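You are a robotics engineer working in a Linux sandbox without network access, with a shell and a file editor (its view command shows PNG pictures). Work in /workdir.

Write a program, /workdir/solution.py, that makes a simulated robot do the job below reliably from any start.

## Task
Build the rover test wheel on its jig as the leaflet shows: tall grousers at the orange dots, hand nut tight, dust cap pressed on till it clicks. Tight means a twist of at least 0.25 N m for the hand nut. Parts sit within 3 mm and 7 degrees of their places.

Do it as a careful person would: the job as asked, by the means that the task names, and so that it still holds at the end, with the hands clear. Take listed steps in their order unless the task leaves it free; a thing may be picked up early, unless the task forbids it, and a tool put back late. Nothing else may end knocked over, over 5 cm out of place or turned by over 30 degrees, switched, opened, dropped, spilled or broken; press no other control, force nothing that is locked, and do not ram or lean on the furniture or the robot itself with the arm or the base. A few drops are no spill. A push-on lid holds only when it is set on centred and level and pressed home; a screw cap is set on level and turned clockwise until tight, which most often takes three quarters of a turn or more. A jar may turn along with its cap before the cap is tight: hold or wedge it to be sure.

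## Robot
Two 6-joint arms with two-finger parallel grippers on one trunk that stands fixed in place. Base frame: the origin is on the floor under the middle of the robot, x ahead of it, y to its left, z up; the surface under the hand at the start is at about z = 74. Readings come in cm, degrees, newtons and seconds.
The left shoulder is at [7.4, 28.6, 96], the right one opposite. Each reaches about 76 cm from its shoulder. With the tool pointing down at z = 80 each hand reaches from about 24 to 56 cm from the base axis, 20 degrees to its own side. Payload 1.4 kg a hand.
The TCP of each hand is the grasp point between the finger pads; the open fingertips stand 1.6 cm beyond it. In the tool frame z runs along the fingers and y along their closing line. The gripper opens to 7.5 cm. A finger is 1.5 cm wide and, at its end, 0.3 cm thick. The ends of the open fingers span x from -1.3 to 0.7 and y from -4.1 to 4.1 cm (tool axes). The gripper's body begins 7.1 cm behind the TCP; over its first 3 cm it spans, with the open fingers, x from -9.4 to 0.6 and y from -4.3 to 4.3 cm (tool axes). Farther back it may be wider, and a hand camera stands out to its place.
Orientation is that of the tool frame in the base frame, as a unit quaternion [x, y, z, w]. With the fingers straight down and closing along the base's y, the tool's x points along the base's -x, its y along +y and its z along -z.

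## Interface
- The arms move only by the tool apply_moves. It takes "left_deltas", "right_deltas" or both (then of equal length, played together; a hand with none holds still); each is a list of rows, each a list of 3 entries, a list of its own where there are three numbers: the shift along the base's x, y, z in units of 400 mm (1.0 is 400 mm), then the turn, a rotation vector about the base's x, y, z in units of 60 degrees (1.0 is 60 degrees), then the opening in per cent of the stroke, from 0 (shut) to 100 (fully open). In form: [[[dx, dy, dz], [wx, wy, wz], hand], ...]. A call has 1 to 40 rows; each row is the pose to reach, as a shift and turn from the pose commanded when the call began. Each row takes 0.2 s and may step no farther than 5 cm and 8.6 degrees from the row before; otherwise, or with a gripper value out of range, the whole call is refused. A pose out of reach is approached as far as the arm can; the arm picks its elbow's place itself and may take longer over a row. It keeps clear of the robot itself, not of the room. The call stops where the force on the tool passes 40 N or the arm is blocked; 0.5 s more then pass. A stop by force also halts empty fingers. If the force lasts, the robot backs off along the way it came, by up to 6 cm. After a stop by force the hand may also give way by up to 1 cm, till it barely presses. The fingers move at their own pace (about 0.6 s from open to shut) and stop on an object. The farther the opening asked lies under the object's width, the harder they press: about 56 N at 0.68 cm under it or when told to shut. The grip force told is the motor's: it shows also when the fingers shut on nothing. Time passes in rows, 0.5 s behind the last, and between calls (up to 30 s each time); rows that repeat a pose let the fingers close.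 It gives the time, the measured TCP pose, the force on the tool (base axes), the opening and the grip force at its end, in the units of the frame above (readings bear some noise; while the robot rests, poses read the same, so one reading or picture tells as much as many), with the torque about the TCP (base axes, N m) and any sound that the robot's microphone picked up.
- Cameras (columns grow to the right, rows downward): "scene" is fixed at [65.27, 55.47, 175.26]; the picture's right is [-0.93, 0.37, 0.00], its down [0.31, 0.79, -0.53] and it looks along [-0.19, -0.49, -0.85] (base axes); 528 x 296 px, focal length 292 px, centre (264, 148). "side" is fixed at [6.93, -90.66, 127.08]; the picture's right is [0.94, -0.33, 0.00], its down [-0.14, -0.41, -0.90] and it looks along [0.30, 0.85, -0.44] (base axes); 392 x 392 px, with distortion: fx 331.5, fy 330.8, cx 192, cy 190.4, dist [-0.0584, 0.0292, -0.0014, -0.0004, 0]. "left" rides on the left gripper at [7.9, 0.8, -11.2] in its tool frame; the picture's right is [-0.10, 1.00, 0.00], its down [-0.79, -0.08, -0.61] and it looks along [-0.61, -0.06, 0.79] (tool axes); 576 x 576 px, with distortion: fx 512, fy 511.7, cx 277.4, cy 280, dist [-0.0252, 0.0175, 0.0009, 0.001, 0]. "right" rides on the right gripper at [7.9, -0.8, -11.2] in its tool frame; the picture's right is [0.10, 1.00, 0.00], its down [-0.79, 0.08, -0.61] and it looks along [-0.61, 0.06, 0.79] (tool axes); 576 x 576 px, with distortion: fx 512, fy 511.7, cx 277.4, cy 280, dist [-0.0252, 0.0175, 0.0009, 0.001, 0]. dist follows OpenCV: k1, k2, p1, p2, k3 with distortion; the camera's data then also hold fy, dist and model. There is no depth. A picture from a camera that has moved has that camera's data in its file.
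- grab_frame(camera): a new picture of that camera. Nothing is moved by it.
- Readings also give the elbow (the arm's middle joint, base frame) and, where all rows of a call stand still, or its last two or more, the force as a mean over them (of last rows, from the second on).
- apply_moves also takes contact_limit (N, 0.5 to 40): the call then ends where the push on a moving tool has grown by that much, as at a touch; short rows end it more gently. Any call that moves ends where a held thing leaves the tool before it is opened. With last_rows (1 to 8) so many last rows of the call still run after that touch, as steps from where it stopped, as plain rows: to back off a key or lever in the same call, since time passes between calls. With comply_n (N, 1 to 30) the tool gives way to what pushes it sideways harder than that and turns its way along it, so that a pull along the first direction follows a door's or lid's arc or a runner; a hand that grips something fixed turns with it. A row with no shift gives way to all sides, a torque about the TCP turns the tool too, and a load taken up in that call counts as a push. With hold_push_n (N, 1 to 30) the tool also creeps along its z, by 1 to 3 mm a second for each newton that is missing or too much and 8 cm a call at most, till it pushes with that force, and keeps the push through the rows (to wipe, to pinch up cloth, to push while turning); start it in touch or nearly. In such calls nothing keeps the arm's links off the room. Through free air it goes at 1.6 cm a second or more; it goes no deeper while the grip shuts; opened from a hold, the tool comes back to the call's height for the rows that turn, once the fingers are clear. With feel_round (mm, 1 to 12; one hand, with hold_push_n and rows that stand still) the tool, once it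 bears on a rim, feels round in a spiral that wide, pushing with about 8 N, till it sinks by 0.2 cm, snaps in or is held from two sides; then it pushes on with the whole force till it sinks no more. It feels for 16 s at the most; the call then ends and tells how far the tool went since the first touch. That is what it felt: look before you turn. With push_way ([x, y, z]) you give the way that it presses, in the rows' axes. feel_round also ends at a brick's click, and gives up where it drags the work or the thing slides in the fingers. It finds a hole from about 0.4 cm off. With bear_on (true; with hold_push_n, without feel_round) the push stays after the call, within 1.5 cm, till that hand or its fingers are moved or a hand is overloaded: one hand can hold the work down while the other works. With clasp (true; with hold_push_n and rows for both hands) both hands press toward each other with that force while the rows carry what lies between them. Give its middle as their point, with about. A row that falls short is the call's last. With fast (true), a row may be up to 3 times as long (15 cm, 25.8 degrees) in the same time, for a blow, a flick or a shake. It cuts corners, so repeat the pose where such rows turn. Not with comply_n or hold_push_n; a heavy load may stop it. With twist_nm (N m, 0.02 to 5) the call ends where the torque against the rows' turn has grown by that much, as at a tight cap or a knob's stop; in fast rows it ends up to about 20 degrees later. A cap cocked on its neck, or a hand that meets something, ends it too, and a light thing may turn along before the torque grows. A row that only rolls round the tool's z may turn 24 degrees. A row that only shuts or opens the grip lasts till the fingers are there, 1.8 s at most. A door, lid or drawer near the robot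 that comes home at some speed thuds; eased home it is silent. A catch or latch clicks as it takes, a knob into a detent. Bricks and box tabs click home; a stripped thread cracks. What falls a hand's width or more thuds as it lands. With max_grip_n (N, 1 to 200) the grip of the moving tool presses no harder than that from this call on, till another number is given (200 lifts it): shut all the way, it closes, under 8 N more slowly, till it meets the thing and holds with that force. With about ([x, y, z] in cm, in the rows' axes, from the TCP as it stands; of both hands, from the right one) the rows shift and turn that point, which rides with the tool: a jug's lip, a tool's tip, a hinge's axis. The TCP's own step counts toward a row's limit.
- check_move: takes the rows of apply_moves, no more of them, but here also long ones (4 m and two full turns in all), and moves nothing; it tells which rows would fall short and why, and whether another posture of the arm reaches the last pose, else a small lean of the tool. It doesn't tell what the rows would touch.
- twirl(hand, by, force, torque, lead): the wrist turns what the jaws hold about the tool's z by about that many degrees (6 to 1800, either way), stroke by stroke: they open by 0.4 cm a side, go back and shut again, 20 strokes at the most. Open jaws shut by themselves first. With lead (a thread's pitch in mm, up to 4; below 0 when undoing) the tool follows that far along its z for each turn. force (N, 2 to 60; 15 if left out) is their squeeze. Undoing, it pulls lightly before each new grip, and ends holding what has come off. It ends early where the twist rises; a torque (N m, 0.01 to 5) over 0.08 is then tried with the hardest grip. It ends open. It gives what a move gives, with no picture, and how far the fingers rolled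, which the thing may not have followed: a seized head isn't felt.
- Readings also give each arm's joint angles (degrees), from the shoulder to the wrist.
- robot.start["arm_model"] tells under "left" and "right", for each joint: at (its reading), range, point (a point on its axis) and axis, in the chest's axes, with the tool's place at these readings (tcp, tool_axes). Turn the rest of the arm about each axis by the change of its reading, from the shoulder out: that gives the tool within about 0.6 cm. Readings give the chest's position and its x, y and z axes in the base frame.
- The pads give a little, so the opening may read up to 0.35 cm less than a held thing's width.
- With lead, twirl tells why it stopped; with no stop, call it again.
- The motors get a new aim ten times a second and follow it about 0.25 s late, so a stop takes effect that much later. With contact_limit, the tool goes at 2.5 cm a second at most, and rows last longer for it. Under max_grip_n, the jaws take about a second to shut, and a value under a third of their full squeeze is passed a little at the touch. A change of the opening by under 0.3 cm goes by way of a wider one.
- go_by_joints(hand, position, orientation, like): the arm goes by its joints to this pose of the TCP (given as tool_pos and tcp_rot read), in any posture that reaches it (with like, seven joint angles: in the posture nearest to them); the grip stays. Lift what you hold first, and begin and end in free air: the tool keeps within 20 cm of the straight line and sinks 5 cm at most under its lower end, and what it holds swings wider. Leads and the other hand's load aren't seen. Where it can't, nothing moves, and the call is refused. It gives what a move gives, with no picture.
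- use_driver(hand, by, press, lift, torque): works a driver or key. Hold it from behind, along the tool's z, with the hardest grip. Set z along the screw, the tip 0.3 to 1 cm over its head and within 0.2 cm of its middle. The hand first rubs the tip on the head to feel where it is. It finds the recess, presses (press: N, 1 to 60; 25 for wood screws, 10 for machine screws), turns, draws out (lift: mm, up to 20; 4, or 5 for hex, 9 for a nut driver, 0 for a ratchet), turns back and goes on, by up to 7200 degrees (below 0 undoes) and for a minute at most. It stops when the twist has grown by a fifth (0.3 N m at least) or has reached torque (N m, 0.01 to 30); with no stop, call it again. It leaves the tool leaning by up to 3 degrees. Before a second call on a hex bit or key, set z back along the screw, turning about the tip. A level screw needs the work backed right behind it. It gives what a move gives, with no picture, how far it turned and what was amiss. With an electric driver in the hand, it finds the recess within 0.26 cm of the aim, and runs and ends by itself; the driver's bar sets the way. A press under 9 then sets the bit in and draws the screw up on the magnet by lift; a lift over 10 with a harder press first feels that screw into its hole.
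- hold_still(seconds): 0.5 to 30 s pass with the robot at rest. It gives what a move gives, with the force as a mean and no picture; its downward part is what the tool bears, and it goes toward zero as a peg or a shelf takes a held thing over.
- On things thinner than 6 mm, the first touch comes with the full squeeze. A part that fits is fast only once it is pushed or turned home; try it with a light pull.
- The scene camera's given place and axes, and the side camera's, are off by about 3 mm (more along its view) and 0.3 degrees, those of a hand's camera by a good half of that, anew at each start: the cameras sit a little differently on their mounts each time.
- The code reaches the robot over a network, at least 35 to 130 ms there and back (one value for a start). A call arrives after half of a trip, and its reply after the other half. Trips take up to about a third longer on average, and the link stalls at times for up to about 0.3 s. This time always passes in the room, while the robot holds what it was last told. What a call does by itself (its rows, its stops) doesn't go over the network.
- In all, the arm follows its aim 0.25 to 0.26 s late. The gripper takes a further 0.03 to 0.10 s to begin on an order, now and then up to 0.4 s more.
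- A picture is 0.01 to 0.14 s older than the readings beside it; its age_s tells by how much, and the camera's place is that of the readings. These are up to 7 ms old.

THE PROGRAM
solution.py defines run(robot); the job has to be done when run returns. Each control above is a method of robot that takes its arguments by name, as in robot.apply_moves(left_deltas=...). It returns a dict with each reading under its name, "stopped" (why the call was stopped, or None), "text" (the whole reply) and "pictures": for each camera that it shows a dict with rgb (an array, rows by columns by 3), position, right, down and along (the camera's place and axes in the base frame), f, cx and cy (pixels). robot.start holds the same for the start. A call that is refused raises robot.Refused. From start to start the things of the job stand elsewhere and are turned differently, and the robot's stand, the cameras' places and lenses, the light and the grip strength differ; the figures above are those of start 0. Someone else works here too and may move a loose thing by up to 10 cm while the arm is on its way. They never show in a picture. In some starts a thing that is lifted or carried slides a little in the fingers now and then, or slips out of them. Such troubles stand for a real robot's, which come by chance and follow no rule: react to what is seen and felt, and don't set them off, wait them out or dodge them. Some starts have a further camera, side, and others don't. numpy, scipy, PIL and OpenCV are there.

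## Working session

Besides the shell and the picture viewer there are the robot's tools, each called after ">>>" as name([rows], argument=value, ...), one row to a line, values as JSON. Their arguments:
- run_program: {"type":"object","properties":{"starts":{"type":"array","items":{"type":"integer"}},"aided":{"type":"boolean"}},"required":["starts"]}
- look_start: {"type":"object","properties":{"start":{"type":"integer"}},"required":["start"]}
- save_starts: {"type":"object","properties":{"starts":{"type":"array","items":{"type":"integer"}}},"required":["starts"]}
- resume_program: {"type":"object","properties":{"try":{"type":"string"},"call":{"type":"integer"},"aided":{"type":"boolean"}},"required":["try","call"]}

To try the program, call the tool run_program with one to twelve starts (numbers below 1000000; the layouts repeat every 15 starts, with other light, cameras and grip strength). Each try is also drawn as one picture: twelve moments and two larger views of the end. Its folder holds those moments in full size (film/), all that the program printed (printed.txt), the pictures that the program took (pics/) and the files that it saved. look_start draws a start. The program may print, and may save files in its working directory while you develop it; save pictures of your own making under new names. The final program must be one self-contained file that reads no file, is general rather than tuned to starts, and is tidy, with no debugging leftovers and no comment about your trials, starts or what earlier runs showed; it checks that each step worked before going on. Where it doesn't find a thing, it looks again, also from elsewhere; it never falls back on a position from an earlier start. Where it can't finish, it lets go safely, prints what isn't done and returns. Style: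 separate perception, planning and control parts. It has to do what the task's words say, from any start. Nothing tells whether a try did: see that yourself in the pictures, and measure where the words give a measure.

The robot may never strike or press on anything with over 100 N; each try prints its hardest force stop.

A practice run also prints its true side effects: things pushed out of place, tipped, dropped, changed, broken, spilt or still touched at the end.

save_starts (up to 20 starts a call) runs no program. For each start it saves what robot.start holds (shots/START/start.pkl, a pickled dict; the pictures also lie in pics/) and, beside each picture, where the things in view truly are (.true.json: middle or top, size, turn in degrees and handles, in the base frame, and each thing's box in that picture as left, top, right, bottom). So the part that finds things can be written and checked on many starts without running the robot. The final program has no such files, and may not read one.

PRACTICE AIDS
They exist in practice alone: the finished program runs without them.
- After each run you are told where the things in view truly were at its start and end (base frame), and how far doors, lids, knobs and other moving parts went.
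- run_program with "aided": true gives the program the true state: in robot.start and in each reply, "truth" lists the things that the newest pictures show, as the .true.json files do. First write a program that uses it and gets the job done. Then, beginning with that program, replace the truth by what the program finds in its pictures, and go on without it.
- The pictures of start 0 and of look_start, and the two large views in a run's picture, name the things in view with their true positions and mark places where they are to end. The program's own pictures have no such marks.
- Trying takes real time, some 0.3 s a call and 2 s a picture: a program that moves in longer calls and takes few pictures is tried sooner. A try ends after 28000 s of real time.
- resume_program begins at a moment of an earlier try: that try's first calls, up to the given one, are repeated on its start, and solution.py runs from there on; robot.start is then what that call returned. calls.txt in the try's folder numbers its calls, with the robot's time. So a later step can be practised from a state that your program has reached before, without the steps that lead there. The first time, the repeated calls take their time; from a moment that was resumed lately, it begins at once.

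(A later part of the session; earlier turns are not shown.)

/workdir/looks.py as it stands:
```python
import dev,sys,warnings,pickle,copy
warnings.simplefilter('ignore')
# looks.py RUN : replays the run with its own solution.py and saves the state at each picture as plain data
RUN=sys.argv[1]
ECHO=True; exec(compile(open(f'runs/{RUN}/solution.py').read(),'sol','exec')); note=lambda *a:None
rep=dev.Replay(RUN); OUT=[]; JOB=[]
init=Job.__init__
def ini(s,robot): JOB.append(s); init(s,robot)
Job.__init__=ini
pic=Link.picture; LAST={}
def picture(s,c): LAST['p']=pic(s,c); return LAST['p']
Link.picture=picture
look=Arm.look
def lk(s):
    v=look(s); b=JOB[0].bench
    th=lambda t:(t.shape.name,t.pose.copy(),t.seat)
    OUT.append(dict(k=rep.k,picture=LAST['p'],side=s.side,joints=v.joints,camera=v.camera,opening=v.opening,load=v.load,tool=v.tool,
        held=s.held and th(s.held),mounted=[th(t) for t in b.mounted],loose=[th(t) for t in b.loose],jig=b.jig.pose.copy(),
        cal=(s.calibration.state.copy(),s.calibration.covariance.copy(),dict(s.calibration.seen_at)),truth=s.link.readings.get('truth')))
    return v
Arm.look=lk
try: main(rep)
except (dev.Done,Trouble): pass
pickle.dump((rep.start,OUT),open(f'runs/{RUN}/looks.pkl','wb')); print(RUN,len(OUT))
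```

```bash
cd /workdir; for r in 0 4 11; do echo == $r; grep "DROP\|TROUBLE\|GIVE UP\|STOP\|SHOVED" runs/025_start$r/notes.txt | grep -v "injected\|torque grew\|was stopped" | cut -c1-170; done
```

```text
== 0
[52 t172 cpu57] TROUBLE the hub spacer is not where it was
[111 t277 cpu70] DROP tall grouser [34.29 -3.77 89.49] [([33.3, -7.7, 76.5], 90, np.float64(13.5))]
[160 t373 cpu82] DROP tall grouser [34.66  0.26 89.52] [([35.2, 1.9, 77.8], 0, np.float64(10.9))]
[289 t634 cpu118] DROP short grouser [35.48  1.93 89.57] [([33.9, 5.6, 75.5], 90, np.float64(13.7))]
[323 t697 cpu123] DROP short grouser [ 41.66 -12.23  89.58] [([41.0, -12.2, 77.8], 0, np.float64(11.3))]
[333 t727 cpu132] TROUBLE the fingers missed the short grouser
[437 t953 cpu172] DROP washer [ 36.96 -10.32  87.63] [([37.4, -10.1, 75.3], 0, np.float64(11.6))]
[467 t1002 cpu178] DROP hand nut [35.23 -8.02 88.34] [([30.0, -2.1, 77.0], 88, np.float64(15.4))]
[589 t1320 cpu193] DROP dust cap [ 41.64 -12.26  88.15] [([41.9, -12.3, 75.8], 0, np.float64(11.1))]
[596 t1341 cpu196] TROUBLE the dust cap is not where it was
== 4
[92 t241 cpu64] DROP tall grouser [34.88  3.4  89.57] [([34.1, 2.8, 77.8], 0, np.float64(12.2))]
[107 t274 cpu69] DROP tall grouser [40.14  9.89 89.56] [([40.7, 9.2, 77.8], 0, np.float64(11.9))]
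[215 t482 cpu101] DROP short grouser [34.21  1.42 89.49] [([34.6, 0.9, 77.8], 0, np.float64(11.2))]
[263 t563 cpu111] DROP short grouser [ 38.91 -11.55  90.03] [([39.3, -11.2, 77.8], 2, np.float64(11.3))]
[288 t613 cpu118] TROUBLE the short grouser is not where it was
[339 t717 cpu134] TROUBLE the short grouser is not where it was
[347 t743 cpu140] TROUBLE the short grouser is not where it was
[353 t759 cpu149] TROUBLE the short grouser is not where it was
[363 t782 cpu156] TROUBLE the short grouser is not where it was
[375 t817 cpu164] TROUBLE the short grouser is not where it was
[381 t835 cpu170] TROUBLE the short grouser is not where it was
[389 t855 cpu180] TROUBLE the short grouser is not where it was
[395 t874 cpu186] TROUBLE the short grouser is not where it was
[409 t912 cpu194] TROUBLE the short grouser is not where it was
[413 t920 cpu195] GIVE UP the short grouser does not get to its place
[440 t969 cpu201] DROP washer [ 41.21 -12.94  87.97] [([41.5, -15.3, 76.3], 32, np.float64(14.1))]
[482 t1175 cpu333] TROUBLE the washer is not where it was
[552 t1384 cpu391] DROP hand nut [34.29  1.09 88.45] [([35.0, 1.5, 75.9], 0, np.float64(10.9))]
[668 t1694 cpu408] DROP dust cap [41.23  8.97 88.45] [([41.4, 8.7, 75.8], 0, np.float64(11.2))]
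== 11
[91 t231 cpu70] DROP tall grouser [42.98  4.37 89.81] [([43.5, 4.1, 77.8], 0, np.float64(12.1))]
[106 t270 cpu83] DROP tall grouser [43.9   6.39 89.52] [([44.4, 6.5, 77.8], 0, np.float64(11.6))]
[181 t425 cpu120] TROUBLE the tall grouser is not where it was
[317 t706 cpu168] DROP short grouser [54.17 -7.   89.52] [([54.3, -7.4, 77.8], 0, np.float64(10.9))]
[331 t732 cpu171] DROP short grouser [43.41  0.75 89.39] [([44.8, -0.3, 77.8], 0, np.float64(11.4))]
[347 t766 cpu176] STOP stopped in row 20 (left hand): the arm was blocked (hand on something outside); the commanded pose is now the measured one []
[348 t767 cpu176] STOP stopped in row 1 (left hand): the force on the tool passed its limit at 40 N (the readings are from after the stop); the commanded pose is now the 
[349 t768 cpu176] STOP stopped in row 1 (left hand): the force on the tool passed its limit at 40 N (the readings are from after the stop); the commanded pose is now the 
[350 t769 cpu177] STOP stopped in row 1 (left hand): the force on the tool passed its limit at 40 N (the readings are from after the stop); the commanded pose is now the 
[379 t823 cpu182] DROP washer [53.5  -9.03 87.54] [([53.4, -9.9, 75.3], 180, np.float64(13.5))]
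[409 t880 cpu194] DROP hand nut [52.84 -6.96 88.56] [([52.6, -14.1, 77.0], 90, np.float64(17.7))]
[432 t934 cpu199] TROUBLE the fingers missed the hand nut
[580 t1255 cpu210] DROP dust cap [45.29 -3.02 88.54] [([42.6, -5.1, 75.8], 180, np.float64(15.5))]
[620 t1343 cpu216] TROUBLE the dust cap does not go in
[670 t1443 cpu219] TROUBLE the dust cap does not go in
[715 t1532 cpu223] TROUBLE the dust cap does not go in
[763 t1636 cpu229] TROUBLE the dust cap does not go in
[810 t1738 cpu236] TROUBLE the dust cap does not go in
[859 t1840 cpu242] TROUBLE the dust cap does not go in
[903 t1935 cpu248] TROUBLE the dust cap does not go in
[949 t2034 cpu255] TROUBLE the dust cap does not go in
[956 t2046 cpu256] GIVE UP the dust cap does not get to its place
```

```bash
cd /workdir; for r in runs/021_start3[135] runs/023_* runs/024_* runs/025_*; do echo $r $(stat -c %y $r/solution.py | cut -c12-19) $(ls -t $r/pics/*.png | tail -1 | xargs stat -c %y | cut -c12-19) $(stat -c %y $r/film.png | cut -c12-19); done; (python looks.py 025_start4 2>&1 | tail -1) & (python looks.py 025_start11 2>&1 | tail -1); wait; sed -n '/^\[331 /,/^\[352 /p' runs/025_start11/notes.txt | grep -v "surprise\|holders\|snap" | cut -c1-200;  sed -n '/^\[580 /,/^\[622 /p' runs/025_start11/notes.txt | grep -v "surprise\|holders\|snap\|wheel\|err" | cut -c1-200 | head -30
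```

```text
runs/021_start31 14:28:47 00:00:00 00:00:00
runs/021_start33 14:28:48 00:00:00 00:00:00
runs/021_start35 14:27:59 00:00:00 00:00:00
runs/023_start0 15:39:27 00:00:00 00:00:00
runs/023_start2 15:39:26 00:00:00 00:00:00
runs/023_start4 15:39:26 00:00:00 00:00:00
runs/023_start6 15:39:26 00:00:00 00:00:00
runs/024_start101 16:24:16 00:00:00 00:00:00
runs/024_start103 16:24:15 00:00:00 00:00:00
runs/025_start0 17:44:46 00:00:00 00:00:00
runs/025_start11 17:44:47 00:00:00 00:00:00
runs/025_start4 17:44:46 00:00:00 00:00:00
025_start11 204
025_start4 183
[331 t732 cpu171] DROP short grouser [43.41  0.75 89.39] [([44.8, -0.3, 77.8], 0, np.float64(11.4))]
[331 t732 cpu171] TROUBLE injected
[335 t739 cpu173] search [('short grouser', 1)]
[337 t743 cpu174] search [('short grouser', 1)]
[339 t748 cpu175] search []
[341 t752 cpu176] pick left short grouser [44.88 -0.16 77.77] change [ 0.02  0.01 -0.03  0.22 -0.36 -0.06] cost 2.80 seat
[344 t759 cpu176]  miss [-0.02  0.15  0.1 ] width 1.30 1.40
[346 t760 cpu176]   held 0.95 108.00 [-0.13  0.04 -0.03  0.66 -1.14 -1.04]
[347 t766 cpu176] STOP stopped in row 20 (left hand): the arm was blocked (hand on something outside); the commanded pose is now the measured one []
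[347 t766 cpu176] TROUBLE the left arm was stopped: stopped in row 20 (left hand): the arm was blocked (hand on something outside); the commanded pose is now the measured one
[348 t767 cpu176] STOP stopped in row 1 (left hand): the force on the tool passed its limit at 40 N (the readings are from after the stop); the commanded pose is now the measured one []
[348 t767 cpu176] TROUBLE the left arm was stopped: stopped in row 1 (left hand): the force on the tool passed its limit at 40 N (the readings are from after the stop); the commanded pose is now the m
[349 t768 cpu176] STOP stopped in row 1 (left hand): the force on the tool passed its limit at 40 N (the readings are from after the stop); the commanded pose is now the measured one []
[349 t768 cpu176] TROUBLE the left arm was stopped: stopped in row 1 (left hand): the force on the tool passed its limit at 40 N (the readings are from after the stop); the commanded pose is now the m
[350 t769 cpu177] STOP stopped in row 1 (left hand): the force on the tool passed its limit at 40 N (the readings are from after the stop); the commanded pose is now the measured one []
[350 t769 cpu177] TROUBLE the left arm was stopped: stopped in row 1 (left hand): the force on the tool passed its limit at 40 N (the readings are from after the stop); the commanded pose is now the m
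[350 t769 cpu177] GIVE UP the left arm was stopped: stopped in row 1 (left hand): the force on the tool passed its limit at 40 N (the readings are from after the stop); the commanded pose is now the m
[355 t784 cpu177] pick right wheel cover [ 56.73 -40.59  75.8 ] change [-0.08 -0.05 -0.01  0.04  0.05 -0.14] cost 1.24 seat
[358 t790 cpu178]  miss [ 0.07 -0.16  0.09] width 4.63 4.76
[360 t791 cpu178]   held 0.77 150.00 [ 0.03  0.03  0.05 -0.37  0.22  0.43]
[362 t798 cpu180]   held 0.66 129.00 [-0.    0.   -0.    0.01  0.03  0.04]
[362 t798 cpu180]   wheel 1.00 60.00 20
[362 t798 cpu180]   TRUE-mine [-0.03  0.02 -0.06] z 90.50 tilt 0 cam [ 0.73  0.58 -0.36]
[362 t798 cpu180]   err [ 0.03 -0.02  0.26  0.15  0.07  0.06]
[363 t801 cpu180]  lower 2.16 [-0.16  0.04 -0.28  0.1   0.19  0.08]
[364 t802 cpu180]  lower 0.16 [ 0.18 -0.18 -0.   -0.12 -0.06 -0.18]
[365 t803 cpu180]  lower -0.40 [ 0.08 -0.01  0.38  0.02 -0.16 -0.13]
[369 t806 cpu180]   wheel 0.95 159.00 20
[369 t806 cpu181]   seated wheel cover (0.96, 161.0, array([-0.  , -0.01,  0.01, -0.02,  0.02, -0.  ]))
[369 t806 cpu181]  STANDING 0.01
[371 t811 cpu182] pick right washer [ 63.1  -15.09  76.28] change [ 0.27 -0.03 -0.09 -0.05  0.19 -0.  ] cost 1.65 seat
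[374 t817 cpu182]  miss [ 0.07 -0.14  0.17] width 3.58 3.79
[376 t819 cpu182]   held 0.94 134.00 [-0.03  0.    0.14 -0.3   0.2   0.06]
[379 t823 cpu182] DROP washer [53.5  -9.03 87.54] [([53.4, -9.9, 75.3], 180, np.float64(13.5))]
[379 t823 cpu182] TROUBLE injected
[383 t830 cpu184] search []
[385 t836 cpu191] pick right washer [53.44 -9.78 75.36] change [ 0.04 -0.03  0.05  1.55 -0.   -0.  ] cost 2.69 seat
[388 t849 cpu191]  miss [-0.02  0.03  0.09] width 3.55 3.79
[390 t851 cpu191]   held 0.95 137.00 [ 0.07  0.01 -0.02 -0.38  1.82  0.43]
[392 t855 cpu192]   held 0.86 123.00 [ 0.08  0.01 -0.03  0.17 -0.03  0.1 ]
[392 t855 cpu192]   wheel 0.93 160.00 20
[392 t855 cpu192]   TRUE-mine [-0.07  0.02 -0.04] z 89.50 tilt 180 cam [ 0.94  0.04 -0.33]
[392 t855 cpu192]   err [ 0.03  0.12 -0.26  0.29  0.06  0.29]
[394 t858 cpu192]   held 0.86 123.00 [ 0.02 -0.   -0.01 -0.02 -0.05  0.1 ]
[394 t858 cpu192]   wheel 0.94 162.00 20
[394 t858 cpu192]   TRUE-mine [-0.08 -0.02  0.  ] z 89.90 tilt 180 cam [ 0.94  0.03 -0.33]
[394 t858 cpu192]   err [ 0.03 -0.07  0.1  -0.18 -0.12  0.1 ]
[395 t860 cpu192]  lower 2.40 [ 0.13 -0.05  0.2  -0.11 -0.12 -0.11]
[396 t861 cpu192]  lower 0.80 [ 0.15 -0.01  0.17 -0.14 -0.1  -0.01]
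[399 t864 cpu192]   wheel 0.93 129.00 20
[399 t864 cpu193]   seated washer (0.77, 82.0, array([-0.09, -0.01,  0.08,  0.64, -1.04, -0.04]))
[399 t864 cpu193]  STANDING 0.08
[401 t868 cpu193] pick right hand nut [ 54.49 -15.16  76.03] change [-0.02 -0.08  0.03 -0.08 -0.01  0.  ] cost 1.20 seat
[404 t875 cpu194]  miss [ 0.14 -0.08  0.02] width 3.82 3.93
[406 t876 cpu194]   held 0.81 122.00 [ 0.17 -0.01  0.14 -0.17  0.46  0.27]
[408 t880 cpu194] SOUND ['heard: thud']
[409 t880 cpu194] DROP hand nut [52.84 -6.96 88.56] [([52.6, -14.1, 77.0], 90, np.float64(17.7))]
[409 t880 cpu194] TROUBLE injected
[413 t887 cpu195] search []
[415 t892 cpu196] pick right hand nut [ 50.26 -18.01  77.06] change [-0.07  0.   -0.03  0.03  0.12  0.  ] cost 1.73 stage
[418 t899 cpu197]  miss [-0.08 -0.09  0.13] width 3.89 3.93
[420 t900 cpu197]   held 0.71 127.00 [ 0.09  0.   -0.06 -0.03 -0.33  0.31]
[422 t909 cpu198]   held 0.80 145.00 [ 0.    0.01  0.01  0.6  -0.03 -0.05]
[423 t912 cpu198]  set down [ 0.07  0.11  0.04  0.11 -0.04  0.09]
[429 t928 cpu199] pick left hand nut [37.8   2.65 75.95] change [-0.3  -0.02 -0.    0.05  0.21  0.  ] cost 0.17 seat
[432 t934 cpu199]  miss [-0.12 -0.02  0.12] width 0.00 3.93
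[432 t934 cpu199] TROUBLE the fingers missed the hand nut
[436 t941 cpu201] search []
[438 t948 cpu202] pick left hand nut [43.06 -1.25 76.02] change [-0.19 -0.14 -0.    0.29 -0.06 -0.  ] cost 1.60 seat
[441 t955 cpu202]  miss [-0.08  0.13  0.08] width 3.89 3.93
[443 t956 cpu202]   held 0.84 125.00 [ 0.05  0.   -0.12  0.01 -0.24  0.1 ]
[445 t960 cpu203]   held 0.85 126.00 [ 0.07 -0.01 -0.03 -0.02  0.05  0.04]
[445 t960 cpu203]   wheel 0.95 132.00 20
[445 t960 cpu203]   TRUE-mine [-0.05 -0.    0.02] z 90.20 tilt 0 cam [ 0.93 -0.05 -0.37]
[445 t960 cpu203]   err [-0.01  0.09 -0.27  0.05  0.39  0.1 ]
[447 t963 cpu203]   held 0.85 126.00 [ 0.01 -0.   -0.    0.   -0.05 -0.03]
[447 t963 cpu203]   wheel 0.92 128.00 20
[447 t963 cpu203]   TRUE-mine [ 0.01  0.   -0.07] z 90.30 tilt 0 cam [ 0.93 -0.05 -0.36]
[447 t963 cpu203]   err [-0.01 -0.   -0.08 -0.11  0.02 -0.02]
[448 t965 cpu203]  lower 1.80 [ 0.07  0.06  0.18  0.03 -0.17  0.09]
[449 t966 cpu203]  lower 1.05 [ 0.04  0.05  0.17  0.04 -0.05 -0.03]
[452 t968 cpu203]   wheel 0.85 101.00 20
[452 t968 cpu204]   seated hand nut (0.82, 153.0, array([-0.09, -0.01,  1.04,  0.11,  0.14, -0.86]))
[452 t968 cpu204]  STANDING 0.19
[454 t974 cpu206]   wheel 0.91 87.00 60
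[454 t974 cpu206]   seated hand nut (0.84, 155.0, array([ 0.07, -0.12,  1.  ,  0.47,  0.71, -0.33]))
[454 t974 cpu206]  screw left 36.00 -92.00 135.00 1.00
[457 t985 cpu206]   stroke 1.00 0.18 [ 0.93 -0.44 12.3 ] 33.40
[460 t998 cpu206]   stroke 0.95 0.06 [ 0.23 -0.26 11.55] 34.00
[463 t1009 cpu206]   stroke 0.89 0.14 [ 0.99 -0.73 12.79] 34.00
[466 t1020 cpu207]   stroke 0.84 0.08 [ 0.61 -0.67 12.57] 33.60
[469 t1034 cpu207] STOP stopped in row 19 (left hand): the torque grew by the amount asked; the commanded pose is now the measured one []
[472 t1041 cpu207]   twist 34.53 0.06 [0.25, 0.13, 0.1] 57.00
[473 t1042 cpu207]   twist 32.53 0.02 [-0.05, -0.05, 0.1] 56.80
[474 t1043 cpu207]   twist 30.53 0.04 [0.03, -0.1, 0.06] 57.30
[475 t1044 cpu207]   twist 28.53 0.04 [-0.05, -0.14, 0.13] 57.50
[476 t1045 cpu207]   twist 26.53 0.02 [-0.02, -0.13, 0.11] 57.10
[477 t1046 cpu207]   twist 24.53 0.02 [-0.14, -0.06, 0.11] 56.30
[479 t1051 cpu207]   stroke 0.74 0.14 [ 0.6  -0.41 11.46] 34.90
[482 t1059 cpu207] STOP stopped in row 4 (left hand): the torque grew by the amount asked; the commanded pose is now the measured one []
[484 t1061 cpu207]   twist 25.35 -0.05 [0.41, 0.54, 0.0] 55.60
[485 t1062 cpu207]   twist 23.35 -0.02 [0.24, 0.34, 0.07] 55.60
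[486 t1063 cpu207]   twist 21.35 0.00 [0.28, 0.38, 0.09] 55.30
[487 t1064 cpu207]   twist 19.35 0.02 [0.14, 0.28, 0.11] 55.90
[488 t1065 cpu207]   twist 17.35 0.01 [0.14, 0.08, 0.1] 55.30
[489 t1066 cpu207]   twist 15.35 0.01 [0.11, 0.17, 0.11] 55.30
[491 t1070 cpu207]   stroke 0.68 0.16 [ 0.19 -0.12 10.97] 36.10
[494 t1081 cpu207]   stroke 0.63 0.17 [ 0.16  0.04 10.2 ] 36.00
[497 t1092 cpu207]   stroke 0.58 0.20 [ 0.2  -0.02 10.83] 32.50
[500 t1103 cpu207]   stroke 0.53 0.14 [ 0.2  -0.02 10.56] 32.60
[503 t1114 cpu207]   stroke 0.47 0.08 [ 0.12 -0.16 10.99] 33.80
[506 t1122 cpu207] STOP stopped in row 4 (left hand): the torque grew by the amount asked; the commanded pose is now the measured one []
[508 t1124 cpu207]   twist 26.14 -0.06 [0.15, 0.37, 0.03] 56.70
[509 t1124 cpu207]   twist 24.14 -0.11 [0.18, 0.23, 0.01] 56.40
[510 t1125 cpu207]   twist 22.14 -0.06 [0.11, 0.19, 0.03] 56.30
[511 t1126 cpu207]   twist 20.14 0.07 [0.16, 0.16, 0.12] 55.80
[512 t1127 cpu207]   twist 18.14 -0.01 [-0.11, -0.1, 0.1] 56.20
[513 t1128 cpu207]   twist 16.14 -0.07 [0.0, 0.11, 0.1] 55.90
[515 t1134 cpu207]   stroke 0.42 0.17 [ 0.15  0.04 10.53] 35.10
[518 t1144 cpu207]   stroke 0.37 0.10 [ 0.18  0.   10.21] 34.30
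[521 t1155 cpu207]   stroke 0.32 0.01 [ 0.12 -0.1  10.77] 34.70
[524 t1167 cpu207] STOP stopped in row 19 (left hand): the torque grew by the amount asked; the commanded pose is now the measured one []
[527 t1174 cpu208]   twist 34.33 0.02 [0.12, 0.33, 0.11] 57.00
[528 t1175 cpu208]   twist 32.33 -0.04 [-0.02, 0.13, 0.05] 56.50
[529 t1176 cpu208]   twist 30.33 -0.08 [0.04, 0.27, 0.06] 57.00
[530 t1176 cpu208]   twist 28.33 -0.02 [-0.02, 0.02, 0.08] 57.00
[531 t1178 cpu208]   twist 26.33 0.03 [-0.01, 0.16, 0.13] 57.00
[532 t1178 cpu208]   twist 24.33 -0.02 [0.02, 0.02, 0.09] 56.70
[534 t1183 cpu208] STOP stopped in row 13 (left hand): the torque grew by the amount asked; the commanded pose is now the measured one []
[536 t1185 cpu208]   twist -50.84 -0.07 [-0.1, 0.14, 0.08] 56.10
[537 t1186 cpu208]   twist -52.84 -0.06 [-0.16, -0.02, 0.07] 55.50
[538 t1187 cpu208]   twist -54.84 -0.06 [-0.11, 0.25, 0.07] 56.00
[539 t1188 cpu208]   twist -56.84 -0.11 [-0.19, -0.1, 0.01] 56.10
[540 t1189 cpu208]   twist -58.84 -0.08 [-0.26, -0.05, 0.05] 55.90
[541 t1190 cpu208]   twist -60.84 -0.10 [-0.32, -0.21, 0.02] 55.80
[543 t1193 cpu208]   stroke 0.21 0.11 [ 0.33 -0.31 10.35] 34.90
[546 t1204 cpu208]   stroke 0.16 0.16 [ 0.72 -0.52 11.58] 33.00
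[549 t1214 cpu208]   stroke 0.11 0.50 [ 0.64 -0.61 11.53] 33.80
[552 t1221 cpu208]   twist 34.01 0.22 [0.19, 0.27, 0.31] 56.00
[553 t1222 cpu208]   twist 32.01 0.17 [0.04, 0.0, 0.28] 55.30
[554 t1223 cpu208]   twist 30.01 0.25 [-0.09, -0.08, 0.36] 55.50
[555 t1224 cpu208]   twist 28.01 0.23 [-0.18, -0.15, 0.36] 54.80
[556 t1225 cpu208]   twist 26.01 0.32 [-0.24, -0.15, 0.43] 55.00
[557 t1226 cpu208]   twist 24.01 0.30 [-0.19, -0.03, 0.41] 54.70
[558 t1227 cpu208]   twist 22.01 0.35 [-0.18, -0.07, 0.47] 54.70
[559 t1228 cpu208]   twist 20.01 0.31 [-0.13, 0.03, 0.42] 55.10
[560 t1229 cpu208]   twist 18.01 0.44 [-0.07, -0.02, 0.55] 55.60
[561 t1230 cpu208]   twist 16.01 0.47 [-0.09, -0.03, 0.59] 55.00
[562 t1231 cpu208]   twist 14.01 0.43 [-0.03, 0.04, 0.55] 54.90
[563 t1232 cpu208]   twist 12.01 0.50 [-0.07, 0.04, 0.62] 55.30
[564 t1233 cpu208]   twist 10.01 0.53 [-0.1, 0.06, 0.64] 55.40
[565 t1234 cpu208]   twist 8.01 0.70 [0.21, 0.02, 0.82] 55.60
[566 t1235 cpu208]   twist 6.01 0.60 [-0.08, 0.07, 0.72] 55.10
[567 t1236 cpu208]   twist 4.01 0.73 [0.04, 0.07, 0.84] 55.20
[570 t1238 cpu208]   wheel 0.94 73.00 20
[570 t1238 cpu209]   seated hand nut (0.89, 155.0, array([-0.07,  0.04,  0.07, -0.02, -0.02,  0.14]))
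[570 t1238 cpu209]  STANDING 0.07
[572 t1243 cpu209] pick left dust cap [51.57 21.49 75.76] change [ 0.13  0.06 -0.11  0.17  0.09  0.  ] cost 0.55 seat
[575 t1248 cpu209]  miss [ 0.1  -0.09 -0.01] width 1.87 1.99
[577 t1250 cpu209]   held 0.90 56.00 [ 0.22 -0.01 -0.14 -0.18 -0.68  0.12]
[580 t1255 cpu210] DROP dust cap [45.29 -3.02 88.54] [([42.6, -5.1, 75.8], 180, np.float64(15.5))]
[580 t1255 cpu210] TROUBLE injected
[584 t1262 cpu211] search []
[586 t1266 cpu212] pick left dust cap [42.6  -5.13 76.13] change [-0.23 -0.1   0.26 -0.04 -0.25  0.  ] cost 1.00 seat
[589 t1272 cpu212]  miss [0.1  0.09 0.09] width 1.87 1.99
[591 t1274 cpu212]   held 0.83 49.00 [-0.01 -0.01  0.03 -0.56  4.02  0.44]
[593 t1278 cpu213]   held 0.69 41.00 [-0.08  0.02  0.04  0.77  0.07 -0.5 ]
[593 t1278 cpu213]   wheel 0.90 116.00 20
[593 t1278 cpu213]   TRUE-mine [ 0.02  0.08 -0.32] z 90.20 tilt 176 cam [ 0.91 -0.06 -0.4 ]
[593 t1278 cpu213]   err [ 0.07 -0.02  0.17  0.57 -0.06 -0.61]
[594 t1281 cpu213]  lower -0.30 [ 0.33 -0.04  1.39  0.01 -1.32 -0.01]
[595 t1287 cpu213]  FEEL (0.25, 0.5) [ 0.66 -0.02  1.15  0.   -1.8   0.08]
[596 t1288 cpu213]  lower -0.30 [ 0.8  -0.01  1.39 -0.   -2.28  0.17]
[597 t1293 cpu213]  FEEL (0.5, 0.8) [ 0.82  0.06  1.14  0.35 -2.19  0.13]
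[598 t1294 cpu213]  lower -0.30 [ 1.06  0.03  1.31  0.09 -2.91 -0.12]
[601 t1298 cpu214]   held 0.80 47.00 [-0.02  0.01 -0.01 -0.36  0.91  0.23]
[601 t1298 cpu214]   wheel 0.93 123.00 20
[601 t1298 cpu214]   TRUE-mine [-0.02  0.05 -0.3 ] z 90.00 tilt 176 cam [ 0.91 -0.05 -0.41]
[601 t1298 cpu214]   err [ 0.21  0.01 -0.05 -0.45  0.93  0.26]
[603 t1301 cpu214]   held 0.79 48.00 [ 0.01  0.    0.02  1.1  -0.79 -0.77]
[603 t1301 cpu215]   wheel 0.91 117.00 20
[603 t1301 cpu215]   TRUE-mine [-0.   -0.04 -0.29] z 90.20 tilt 175 cam [ 0.92 -0.05 -0.39]
[603 t1301 cpu215]   err [ 0.09 -0.06  0.14  0.98 -0.85 -0.76]
[604 t1304 cpu215]   err [-0.07  0.02 -0.19  0.13 -0.01  0.21]
[605 t1306 cpu215]  lower -0.30 [ 0.22  0.03  1.38  0.28 -0.97  0.17]
[606 t1311 cpu215]  FEEL (0.25, 0.5) [ 0.62  0.02  1.17  0.17 -1.52  0.21]
[607 t1312 cpu215]  lower -0.30 [ 0.72 -0.02  1.4  -0.01 -1.96 -0.11]
[608 t1318 cpu215]  FEEL (0.5, 0.8) [ 0.56  0.14  1.13  0.52 -1.78  0.04]
[609 t1319 cpu215]  lower -0.30 [ 0.7   0.11  1.4   0.25 -2.1  -0.05]
[612 t1322 cpu215]   held 0.84 51.00 [ 0.05 -0.02 -0.03 -0.52  0.22  0.39]
[612 t1322 cpu215]   wheel 0.91 119.00 20
[612 t1322 cpu215]   TRUE-mine [-0.05  0.03 -0.31] z 90.10 tilt 176 cam [ 0.92 -0.05 -0.4 ]
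[612 t1322 cpu215]   err [-0.11  0.02  0.06 -0.79 -0.02  0.37]
[614 t1325 cpu215]   held 0.72 44.00 [-0.11  0.03  0.05  0.07 -0.04 -0.13]
< truncated lines 209-368 >
...00 60
[780 t1670 cpu232]   TRUE-mine [-0.24 -0.11 -0.15] z 90.20 tilt 177 cam [ 0.98 -0.04 -0.19]
[780 t1670 cpu232]   err [ 0.    0.06  0.   -0.05  3.31  0.08]
[782 t1673 cpu233]   held 0.52 34.00 [-0.35 -0.04  0.03 -1.3   3.6   0.63]
[782 t1673 cpu233]   wheel 0.93 88.00 20
[782 t1673 cpu233]   TRUE-mine [ 0.11 -0.04 -0.21] z 90.20 tilt 174 cam [ 0.99 -0.04 -0.13]
[782 t1673 cpu233]   err [-0.36 -0.03  0.06 -1.14  3.65  0.69]
[783 t1676 cpu233]   err [ 0.03 -0.03  0.04  0.05 -0.09  0.33]
[784 t1678 cpu233]  lower -0.30 [ 0.5  -0.09  1.25 -0.34 -1.59  0.15]
[785 t1684 cpu233]  FEEL (0.25, 0.5) [ 0.8  -0.3   1.02 -0.44 -2.14 -0.32]
[786 t1684 cpu233]  lower -0.30 [ 0.84 -0.29  1.14 -0.45 -2.4  -0.23]
[787 t1690 cpu233]  FEEL (0.5, 0.8) [ 0.98 -0.57  0.96 -0.9  -2.24 -0.67]
[788 t1691 cpu233]  lower -0.30 [ 0.99 -0.61  0.9  -1.01 -2.57 -0.63]
[791 t1695 cpu234]   held 0.56 35.00 [ 0.04 -0.05  0.02 -0.35 -0.74  0.23]
[791 t1695 cpu234]   wheel 0.96 87.00 20
[791 t1695 cpu234]   TRUE-mine [ 0.06 -0.02 -0.2 ] z 90.10 tilt 171 cam [ 1.   -0.05 -0.08]
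[791 t1695 cpu234]   err [ 0.26  0.12 -0.05 -0.48 -0.39  0.33]
[793 t1698 cpu234]   held 0.67 42.00 [ 0.02 -0.02  0.   -0.87 -0.48  0.51]
[793 t1698 cpu234]   wheel 0.95 91.00 20
[793 t1698 cpu234]   TRUE-mine [ 0.04  0.02 -0.16] z 90.20 tilt 171 cam [ 0.99 -0.06 -0.08]
[793 t1698 cpu234]   err [-0.   -0.01  0.02 -0.87 -0.43  0.59]
[794 t1700 cpu234]  lower -0.30 [ 0.37 -0.02  1.33 -0.23 -1.51 -0.01]
[795 t1706 cpu234]  FEEL (0.25, 0.5) [ 0.69 -0.16  1.15 -0.16 -1.91 -0.04]
[796 t1706 cpu234]  lower -0.30 [ 0.82 -0.16  1.32 -0.36 -2.49 -0.06]
[797 t1712 cpu234]  FEEL (0.5, 0.8) [ 0.81 -0.24  1.16 -0.48 -2.35 -0.09]
[798 t1713 cpu234]  lower -0.30 [ 0.85 -0.23  1.33 -0.55 -2.66 -0.16]
[801 t1716 cpu235]   held 0.60 37.00 [-0.08 -0.   -0.03 -0.4   2.08  0.27]
[801 t1716 cpu235]   wheel 0.95 86.00 20
[801 t1716 cpu235]   TRUE-mine [ 0.09  0.03 -0.21] z 90.20 tilt 172 cam [ 0.99 -0.07 -0.1 ]
[801 t1716 cpu235]   err [-0.4   0.08  0.06 -0.17  2.09  0.25]
[803 t1719 cpu236]   held 0.51 32.00 [ 0.07  0.    0.01  1.32 -0.05 -0.49]
[803 t1719 cpu236]   wheel 0.00 0.00 60
[803 t1719 cpu236]   TRUE-mine [ 0.03 -0.02 -0.16] z 90.40 tilt 169 cam [ 1.   -0.07 -0.06]
[803 t1719 cpu236]   err [ 0.19 -0.13  0.21  1.16 -0.21 -0.51]
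[804 t1722 cpu236]   err [ 0.01 -0.01  0.05 -0.35  0.03 -0.12]
[805 t1724 cpu236]  lower -0.30 [ 0.59 -0.1   1.23 -0.51 -2.14  0.22]
[806 t1730 cpu236]  FEEL (0.25, 0.5) [ 0.78 -0.21  1.04 -0.48 -2.3   0.21]
[807 t1731 cpu236]  lower -0.30 [ 0.85 -0.19  1.09 -0.65 -2.65  0.11]
[808 t1737 cpu236]  FEEL (0.5, 0.8) [ 0.97 -0.35  0.86 -0.9  -2.47 -0.24]
[809 t1737 cpu236]  lower -0.30 [ 0.97 -0.37  0.78 -0.79 -2.46 -0.19]
[810 t1738 cpu236] TROUBLE the dust cap does not go in
[813 t1743 cpu236]   held 0.66 40.00 [ 0.08 -0.01  0.03 -0.   -1.58 -0.03]
[814 t1746 cpu237]  set down [ 0.01  0.08  0.01  0.05 -0.36  0.01]
[819 t1753 cpu237] pick left dust cap [38.16  1.69 76.05] change [ 0.04  0.17  0.2   0.17 -0.22 -0.  ] cost 2.47 seat
[822 t1760 cpu237]  miss [-0.12 -0.03 -0.  ] width 1.87 1.99
[824 t1761 cpu238]   held 0.64 36.00 [ 0.29 -0.   -0.21  0.45  1.14 -0.28]
[826 t1766 cpu238]   held 0.62 34.00 [-0.23 -0.01  0.04  0.08  4.74 -0.06]
[826 t1766 cpu238]   wheel 0.88 113.00 20
[826 t1766 cpu238]   TRUE-mine [-0.21  0.21 -0.24] z 90.00 tilt 179 cam [ 0.94 -0.05 -0.34]
[826 t1766 cpu238]   err [-0.38  0.1  -0.11  0.45  5.29 -0.12]
[828 t1768 cpu239]   held 0.71 39.00 [ 0.    0.03 -0.    0.13  0.33  0.02]
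[828 t1768 cpu239]   wheel 0.96 107.00 20
[828 t1768 cpu239]   TRUE-mine [-0.13  0.04 -0.24] z 90.30 tilt 173 cam [ 0.97 -0.05 -0.24]
[828 t1768 cpu239]   err [ 0.1   0.1   0.19  0.14 -0.12  0.2 ]
[829 t1771 cpu239]   err [-0.05 -0.01 -0.11  0.02 -0.05 -0.11]
[830 t1773 cpu239]  lower -0.30 [ 0.17 -0.18  1.26 -0.76 -1.25  0.09]
[831 t1779 cpu239]  FEEL (0.25, 0.5) [ 0.36 -0.38  1.12 -1.14 -1.41  0.32]
[832 t1780 cpu239]  lower -0.30 [ 0.46 -0.48  1.26 -1.36 -1.7   0.03]
[833 t1786 cpu239]  FEEL (0.5, 0.8) [ 0.44 -0.33  1.16 -1.06 -1.47  0.39]
[834 t1786 cpu239]  lower -0.30 [ 0.46 -0.4   1.28 -1.11 -1.84  0.26]
[837 t1790 cpu240]   held 0.75 41.00 [ 0.01  0.01  0.    0.71 -0.34 -0.38]
[837 t1790 cpu240]   wheel 0.89 101.00 20
[837 t1790 cpu240]   TRUE-mine [-0.12  0.12 -0.22] z 90.00 tilt 174 cam [ 0.97 -0.05 -0.24]
[837 t1790 cpu240]   err [ 0.38  0.1  -0.13  0.77 -0.32 -0.28]
[839 t1792 cpu240]   held 0.63 36.00 [-0.2  -0.02  0.03  0.68  0.36 -0.41]
[839 t1792 cpu240]   wheel 0.94 113.00 20
[839 t1792 cpu240]   TRUE-mine [ 0.06  0.06 -0.3 ] z 89.90 tilt 174 cam [ 0.97 -0.05 -0.25]
[839 t1792 cpu240]   err [-0.21  0.05 -0.15  0.85  0.27 -0.24]
[840 t1795 cpu240]   err [-0.11 -0.08 -0.15  0.14  0.31 -0.  ]
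[841 t1798 cpu240]   err [ 0.    0.04 -0.29  0.24 -0.14  0.08]
[842 t1800 cpu240]  lower -0.30 [ 0.17 -0.18  1.33 -0.48 -0.95 -0.25]
[843 t1806 cpu240]  FEEL (0.25, 0.5) [ 0.41 -0.39  1.07 -1.27 -1.04  0.11]
[844 t1806 cpu240]  lower -0.30 [ 0.45 -0.47  1.33 -1.33 -1.3   0.11]
[845 t1812 cpu240]  FEEL (0.5, 0.8) [ 0.35 -0.31  1.11 -0.93 -1.24 -0.24]
[846 t1813 cpu240]  lower -0.30 [ 0.4  -0.31  1.32 -1.13 -1.51  0.09]
[849 t1816 cpu241]   held 0.70 40.00 [ 0.01  0.04  0.    0.4   0.01 -0.17]
[849 t1816 cpu241]   wheel 0.93 107.00 20
[849 t1816 cpu241]   TRUE-mine [ 0.05  0.08 -0.31] z 89.90 tilt 173 cam [ 0.97 -0.04 -0.25]
[849 t1816 cpu241]   err [-0.3  -0.06 -0.14  0.21  0.28 -0.12]
[851 t1819 cpu242]   held 0.70 40.00 [ 0.06 -0.02 -0.01  0.01 -0.18  0.08]
[851 t1819 cpu242]   wheel 0.94 98.00 20
[851 t1819 cpu242]   TRUE-mine [-0.06  0.08 -0.25] z 90.40 tilt 173 cam [ 0.97 -0.04 -0.24]
[851 t1819 cpu242]   err [ 0.13 -0.14  0.3  -0.48 -0.36  0.13]
[852 t1822 cpu242]   err [-0.13  0.02 -0.27  0.23  0.01 -0.16]
[853 t1825 cpu242]   err [-0.02  0.03  0.2  -0.08 -0.15 -0.13]
[854 t1826 cpu242]  lower -0.30 [ 0.24 -0.18  1.34 -0.56 -1.19 -0.23]
[855 t1832 cpu242]  FEEL (0.25, 0.5) [ 0.4  -0.29  1.1  -1.27 -1.37  0.19]
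[856 t1833 cpu242]  lower -0.30 [ 0.5  -0.34  1.34 -1.29 -1.46  0.18]
[857 t1839 cpu242]  FEEL (0.5, 0.8) [ 0.7  -0.54  1.03 -1.36 -1.37  0.43]
[858 t1840 cpu242]  lower -0.30 [ 0.87 -0.63  1.02 -1.95 -1.9   0.64]
[859 t1840 cpu242] TROUBLE the dust cap does not go in
[862 t1846 cpu243]   held 0.62 35.00 [ 0.1   0.   -0.01 -0.17 -0.47  0.19]
[863 t1849 cpu243]  set down [ 0.09 -0.04  0.08  0.04 -0.39 -0.12]
[868 t1856 cpu244] pick left dust cap [38.01  1.49 76.04] change [-0.08  0.04  0.19  0.07 -0.28 -0.  ] cost 2.48 seat
[871 t1862 cpu244]  miss [-0.1  -0.04  0.01] width 1.87 1.99
[873 t1863 cpu244]   held 0.70 39.00 [ 0.05  0.03 -0.08  1.74  4.63 -1.06]
[875 t1868 cpu245]   held 0.63 39.00 [-0.4  -0.1  -0.06 -0.59  9.55 -0.08]
[875 t1868 cpu245]   wheel 0.93 94.00 20
[875 t1868 cpu245]   TRUE-mine [ 0.13  0.09 -0.16] z 90.20 tilt 175 cam [ 0.99 -0.05 -0.14]
[875 t1868 cpu245]   err [-0.26 -0.24  0.02 -0.57  9.17 -0.06]
[877 t1871 cpu246]   held 0.57 39.00 [-0.2  -0.06 -0.01 -1.24  0.61  0.44]
[877 t1871 cpu246]   wheel 0.90 64.00 20
[877 t1871 cpu246]   TRUE-mine [ 0.29  0.15 -0.16] z 90.40 tilt 166 cam [ 1.   -0.05  0.02]
[877 t1871 cpu246]   err [-0.16  0.12  0.21 -1.02  0.57  0.5 ]
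[878 t1874 cpu246]   err [-0.02  0.1   0.    0.1   0.22 -0.02]
[879 t1876 cpu246]   err [ 0.02 -0.03 -0.08 -0.33  0.09  0.17]
[880 t1878 cpu246]  lower -0.30 [ 0.49  0.12  1.18  0.75 -1.89 -0.18]
[881 t1884 cpu246]  FEEL (0.25, 0.5) [ 0.72  0.19  1.05  0.85 -1.84 -0.13]
[882 t1885 cpu246]  lower -0.30 [ 0.7   0.18  1.11  0.95 -2.13 -0.4 ]
[883 t1891 cpu246]  FEEL (0.5, 0.8) [ 0.82  0.18  0.88  1.17 -2.65 -0.42]
[884 t1891 cpu246]  lower -0.30 [ 0.8   0.17  0.95  1.07 -2.75 -0.74]
[887 t1895 cpu247]   held 0.57 38.00 [-0.04  0.01 -0.   -0.87  0.37  0.32]
[887 t1895 cpu247]   wheel 0.93 75.00 20
[887 t1895 cpu247]   TRUE-mine [ 0.36  0.11 -0.13] z 90.10 tilt 166 cam [ 1.   -0.05  0.02]
[887 t1895 cpu247]   err [ 0.02 -0.   -0.12 -1.13  0.75  0.35]
[888 t1897 cpu247]  lower -0.30 [ 0.53  0.3   1.23  0.61 -1.71  0.46]
[889 t1903 cpu247]  FEEL (0.25, 0.5) [ 0.82  0.34  1.    1.04 -2.37  0.09]
[890 t1904 cpu247]  lower -0.30 [ 0.84  0.34  1.14  1.1  -2.51  0.08]
[891 t1910 cpu247]  FEEL (0.5, 0.8) [ 0.81  0.64  0.86  1.47 -2.07  0.63]
[892 t1910 cpu247]  lower -0.30 [ 0.8   0.73  0.95  1.46 -2.57  0.4 ]
[895 t1914 cpu248]   held 0.57 38.00 [-0.04  0.06  0.    0.29 -0.17 -0.22]
[895 t1914 cpu248]   wheel 0.96 69.00 20
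[895 t1914 cpu248]   TRUE-mine [ 0.36  0.06 -0.1 ] z 90.30 tilt 165 cam [ 1.   -0.06  0.03]
[895 t1914 cpu248]   err [-0.32  0.11  0.05  0.26 -0.21 -0.36]
[897 t1917 cpu248]   held 0.55 36.00 [ 0.06  0.03  0.01  0.03 -0.85 -0.07]
[897 t1917 cpu248]   wheel 0.98 62.00 20
[897 t1917 cpu248]   TRUE-mine [ 0.36 -0.01 -0.11] z 90.40 tilt 165 cam [ 1.   -0.05  0.03]
[897 t1917 cpu248]   err [ 0.11  0.02  0.16 -0.03 -0.63  0.06]
[898 t1920 cpu248]   err [ 0.01  0.03  0.01  0.1  -0.06  0.24]
[899 t1922 cpu248]  lower -0.30 [ 0.53  0.24  1.07  0.76 -1.72  0.17]
[900 t1928 cpu248]  FEEL (0.25, 0.5) [ 0.74  0.11  0.64  0.6  -1.56 -0.16]
[901 t1928 cpu248]  lower -0.30 [ 0.74  0.08  0.61  0.72 -1.85 -0.19]
[902 t1934 cpu248]  FEEL (0.5, 0.8) [ 0.74 -0.07  0.59  0.42 -1.82 -0.74]
[903 t1935 cpu248] TROUBLE the dust cap does not go in
[906 t1940 cpu249]   held 0.50 33.00 [ 0.03 -0.02 -0.   -1.11  0.16  0.41]
[907 t1943 cpu249]  set down [ 0.   -0.01  0.04 -0.32  3.95  0.1 ]
[913 t1956 cpu250] pick right dust cap [38.74  1.44 76.02] change [ 0.67  0.33  0.17  0.19 -0.16 -0.  ] cost 2.49 seat
[916 t1962 cpu250]  miss [ 0.07 -0.08  0.03] width 1.87 1.99
[918 t1963 cpu250]   held 0.74 43.00 [-0.09  0.    0.03 -0.11  6.3   0.09]
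[920 t1968 cpu251]   held 0.63 38.00 [-0.16 -0.02  0.01  1.32  0.73 -0.86]
[920 t1968 cpu251]   wheel 0.89 104.00 20
[920 t1968 cpu251]   TRUE-mine [-0.    0.04 -0.26] z 89.90 tilt 174 cam [ 0.97  0.04 -0.24]
[920 t1968 cpu251]   err [-0.09 -0.07 -0.19  1.3   0.67 -0.77]
[922 t1971 cpu252]   held 0.70 42.00 [-0.   -0.    0.02  0.26 -0.92 -0.17]
[922 t1971 cpu252]   wheel 0.92 102.00 20
[922 t1971 cpu252]   TRUE-mine [ 0.03  0.12 -0.3 ] z 90.10 tilt 173 cam [ 0.97  0.05 -0.23]
[922 t1971 cpu252]   err [-0.07 -0.03  0.05  0.47 -0.81 -0.09]
[923 t1973 cpu252]  lower -0.30 [ 0.26 -0.13  1.41 -0.56 -1.16 -0.16]
[924 t1979 cpu252]  FEEL (0.25, 0.5) [ 0.4  -0.12  1.08 -0.45 -1.4  -0.05]
[925 t1980 cpu252]  lower -0.30 [ 0.47 -0.13  1.44 -0.63 -1.63  0.11]
[926 t1986 cpu252]  FEEL (0.5, 0.8) [ 0.35 -0.19  1.05 -0.36 -1.33 -0.12]
[927 t1987 cpu252]  lower -0.30 [ 0.41 -0.18  1.43 -0.47 -1.43  0.  ]
[930 t1990 cpu253]   held 0.60 35.00 [ 0.04  0.01 -0.03  0.35  0.76 -0.23]
[930 t1990 cpu253]   wheel 0.89 99.00 20
[930 t1990 cpu253]   TRUE-mine [-0.01  0.09 -0.26] z 90.10 tilt 174 cam [ 0.97  0.05 -0.24]
[930 t1990 cpu253]   err [ 0.34 -0.03  0.01 -0.01  0.56 -0.22]
[932 t1993 cpu253]   held 0.68 41.00 [-0.02  0.    0.03  0.05 -1.14 -0.07]
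[932 t1993 cpu253]   wheel 0.95 104.00 20
[932 t1993 cpu253]   TRUE-mine [ 0.04  0.05 -0.25] z 90.30 tilt 173 cam [ 0.97  0.05 -0.23]
[932 t1993 cpu253]   err [ 0.04  0.09  0.2   0.11 -1.09 -0.14]
[933 t1996 cpu253]   err [ 0.01 -0.06 -0.01 -0.08 -0.01  0.09]
[934 t1998 cpu253]  lower -0.30 [ 0.29 -0.13  1.43 -0.25 -1.04  0.1 ]
[935 t2004 cpu253]  FEEL (0.25, 0.5) [ 0.27 -0.19  1.06 -0.46 -1.25 -0.36]
[936 t2005 cpu253]  lower -0.30 [ 0.39 -0.26  1.44 -0.57 -1.65 -0.27]
[937 t2011 cpu253]  FEEL (0.5, 0.8) [ 0.22  0.02  1.01  0.11 -1.13  0.14]
[938 t2012 cpu253]  lower -0.30 [ 0.28 -0.03  1.41 -0.19 -1.32 -0.08]
[941 t2015 cpu254]   held 0.55 33.00 [ 0.   -0.01 -0.03  0.01  1.23 -0.05]
[941 t2015 cpu254]   wheel 0.90 101.00 20
[941 t2015 cpu254]   TRUE-mine [ 0.    0.07 -0.2 ] z 90.10 tilt 175 cam [ 0.97  0.05 -0.25]
[941 t2015 cpu254]   err [-0.24  0.05 -0.05 -0.09  1.41 -0.04]
[943 t2018 cpu255]   held 0.59 36.00 [ 0.    0.01  0.01  0.24 -0.69 -0.19]
[943 t2018 cpu255]   wheel 0.94 99.00 20
[943 t2018 cpu255]   TRUE-mine [ 0.01  0.14 -0.31] z 90.00 tilt 173 cam [ 0.97  0.06 -0.22]
[943 t2018 cpu255]   err [ 0.02 -0.   -0.04  0.3  -0.92 -0.06]
[944 t2020 cpu255]  lower -0.30 [ 0.32 -0.12  1.41 -0.43 -1.26 -0.05]
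[945 t2026 cpu255]  FEEL (0.25, 0.5) [ 0.39 -0.19  1.09 -0.68 -1.4   0.02]
[946 t2027 cpu255]  lower -0.30 [ 0.5  -0.2   1.39 -0.71 -1.68  0.07]
[947 t2033 cpu255]  FEEL (0.5, 0.8) [ 0.29  0.15  1.05  0.1  -1.31  0.26]
[948 t2034 cpu255]  lower -0.30 [ 0.43  0.12  1.37 -0.2  -1.73  0.16]
[949 t2034 cpu255] TROUBLE the dust cap does not go in
[952 t2040 cpu256]   held 0.73 43.00 [ 0.08  0.02 -0.02 -0.91  0.47  0.5 ]
[953 t2043 cpu256]  set down [ 0.21  0.15  0.24 -0.13 -0.51 -0.06]
[956 t2046 cpu256] GIVE UP the dust cap does not get to its place
[580 t1255 cpu210] DROP dust cap [45.29 -3.02 88.54] [([42.6, -5.1, 75.8], 180, np.float64(15.5))]
[580 t1255 cpu210] TROUBLE injected
[584 t1262 cpu211] search []
[586 t1266 cpu212] pick left dust cap [42.6  -5.13 76.13] change [-0.23 -0.1   0.26 -0.04 -0.25  0.  ] cost 1.00 seat
[589 t1272 cpu212]  miss [0.1  0.09 0.09] width 1.87 1.99
[591 t1274 cpu212]   held 0.83 49.00 [-0.01 -0.01  0.03 -0.56  4.02  0.44]
[593 t1278 cpu213]   held 0.69 41.00 [-0.08  0.02  0.04  0.77  0.07 -0.5 ]
[593 t1278 cpu213]   TRUE-mine [ 0.02  0.08 -0.32] z 90.20 tilt 176 cam [ 0.91 -0.06 -0.4 ]
[594 t1281 cpu213]  lower -0.30 [ 0.33 -0.04  1.39  0.01 -1.32 -0.01]
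[595 t1287 cpu213]  FEEL (0.25, 0.5) [ 0.66 -0.02  1.15  0.   -1.8   0.08]
[596 t1288 cpu213]  lower -0.30 [ 0.8  -0.01  1.39 -0.   -2.28  0.17]
[597 t1293 cpu213]  FEEL (0.5, 0.8) [ 0.82  0.06  1.14  0.35 -2.19  0.13]
[598 t1294 cpu213]  lower -0.30 [ 1.06  0.03  1.31  0.09 -2.91 -0.12]
[601 t1298 cpu214]   held 0.80 47.00 [-0.02  0.01 -0.01 -0.36  0.91  0.23]
[601 t1298 cpu214]   TRUE-mine [-0.02  0.05 -0.3 ] z 90.00 tilt 176 cam [ 0.91 -0.05 -0.41]
[603 t1301 cpu214]   held 0.79 48.00 [ 0.01  0.    0.02  1.1  -0.79 -0.77]
[603 t1301 cpu215]   TRUE-mine [-0.   -0.04 -0.29] z 90.20 tilt 175 cam [ 0.92 -0.05 -0.39]
[605 t1306 cpu215]  lower -0.30 [ 0.22  0.03  1.38  0.28 -0.97  0.17]
[606 t1311 cpu215]  FEEL (0.25, 0.5) [ 0.62  0.02  1.17  0.17 -1.52  0.21]
[607 t1312 cpu215]  lower -0.30 [ 0.72 -0.02  1.4  -0.01 -1.96 -0.11]
[608 t1318 cpu215]  FEEL (0.5, 0.8) [ 0.56  0.14  1.13  0.52 -1.78  0.04]
[609 t1319 cpu215]  lower -0.30 [ 0.7   0.11  1.4   0.25 -2.1  -0.05]
[612 t1322 cpu215]   held 0.84 51.00 [ 0.05 -0.02 -0.03 -0.52  0.22  0.39]
[612 t1322 cpu215]   TRUE-mine [-0.05  0.03 -0.31] z 90.10 tilt 176 cam [ 0.92 -0.05 -0.4 ]
[614 t1325 cpu215]   held 0.72 44.00 [-0.11  0.03  0.05  0.07 -0.04 -0.13]
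[614 t1325 cpu216]   TRUE-mine [ 0.01 -0.01 -0.35] z 90.00 tilt 176 cam [ 0.91 -0.05 -0.4 ]
[616 t1329 cpu216]  lower -0.30 [ 0.26  0.07  1.39  0.01 -1.19  0.07]
[617 t1335 cpu216]  FEEL (0.25, 0.5) [ 0.93  0.09  0.95  0.26 -2.24  0.28]
[618 t1336 cpu216]  lower -0.30 [ 1.02  0.08  0.79  0.25 -2.64  0.22]
[619 t1342 cpu216]  FEEL (0.5, 0.8) [ 1.07  0.02  0.58  0.25 -2.37  0.01]
```

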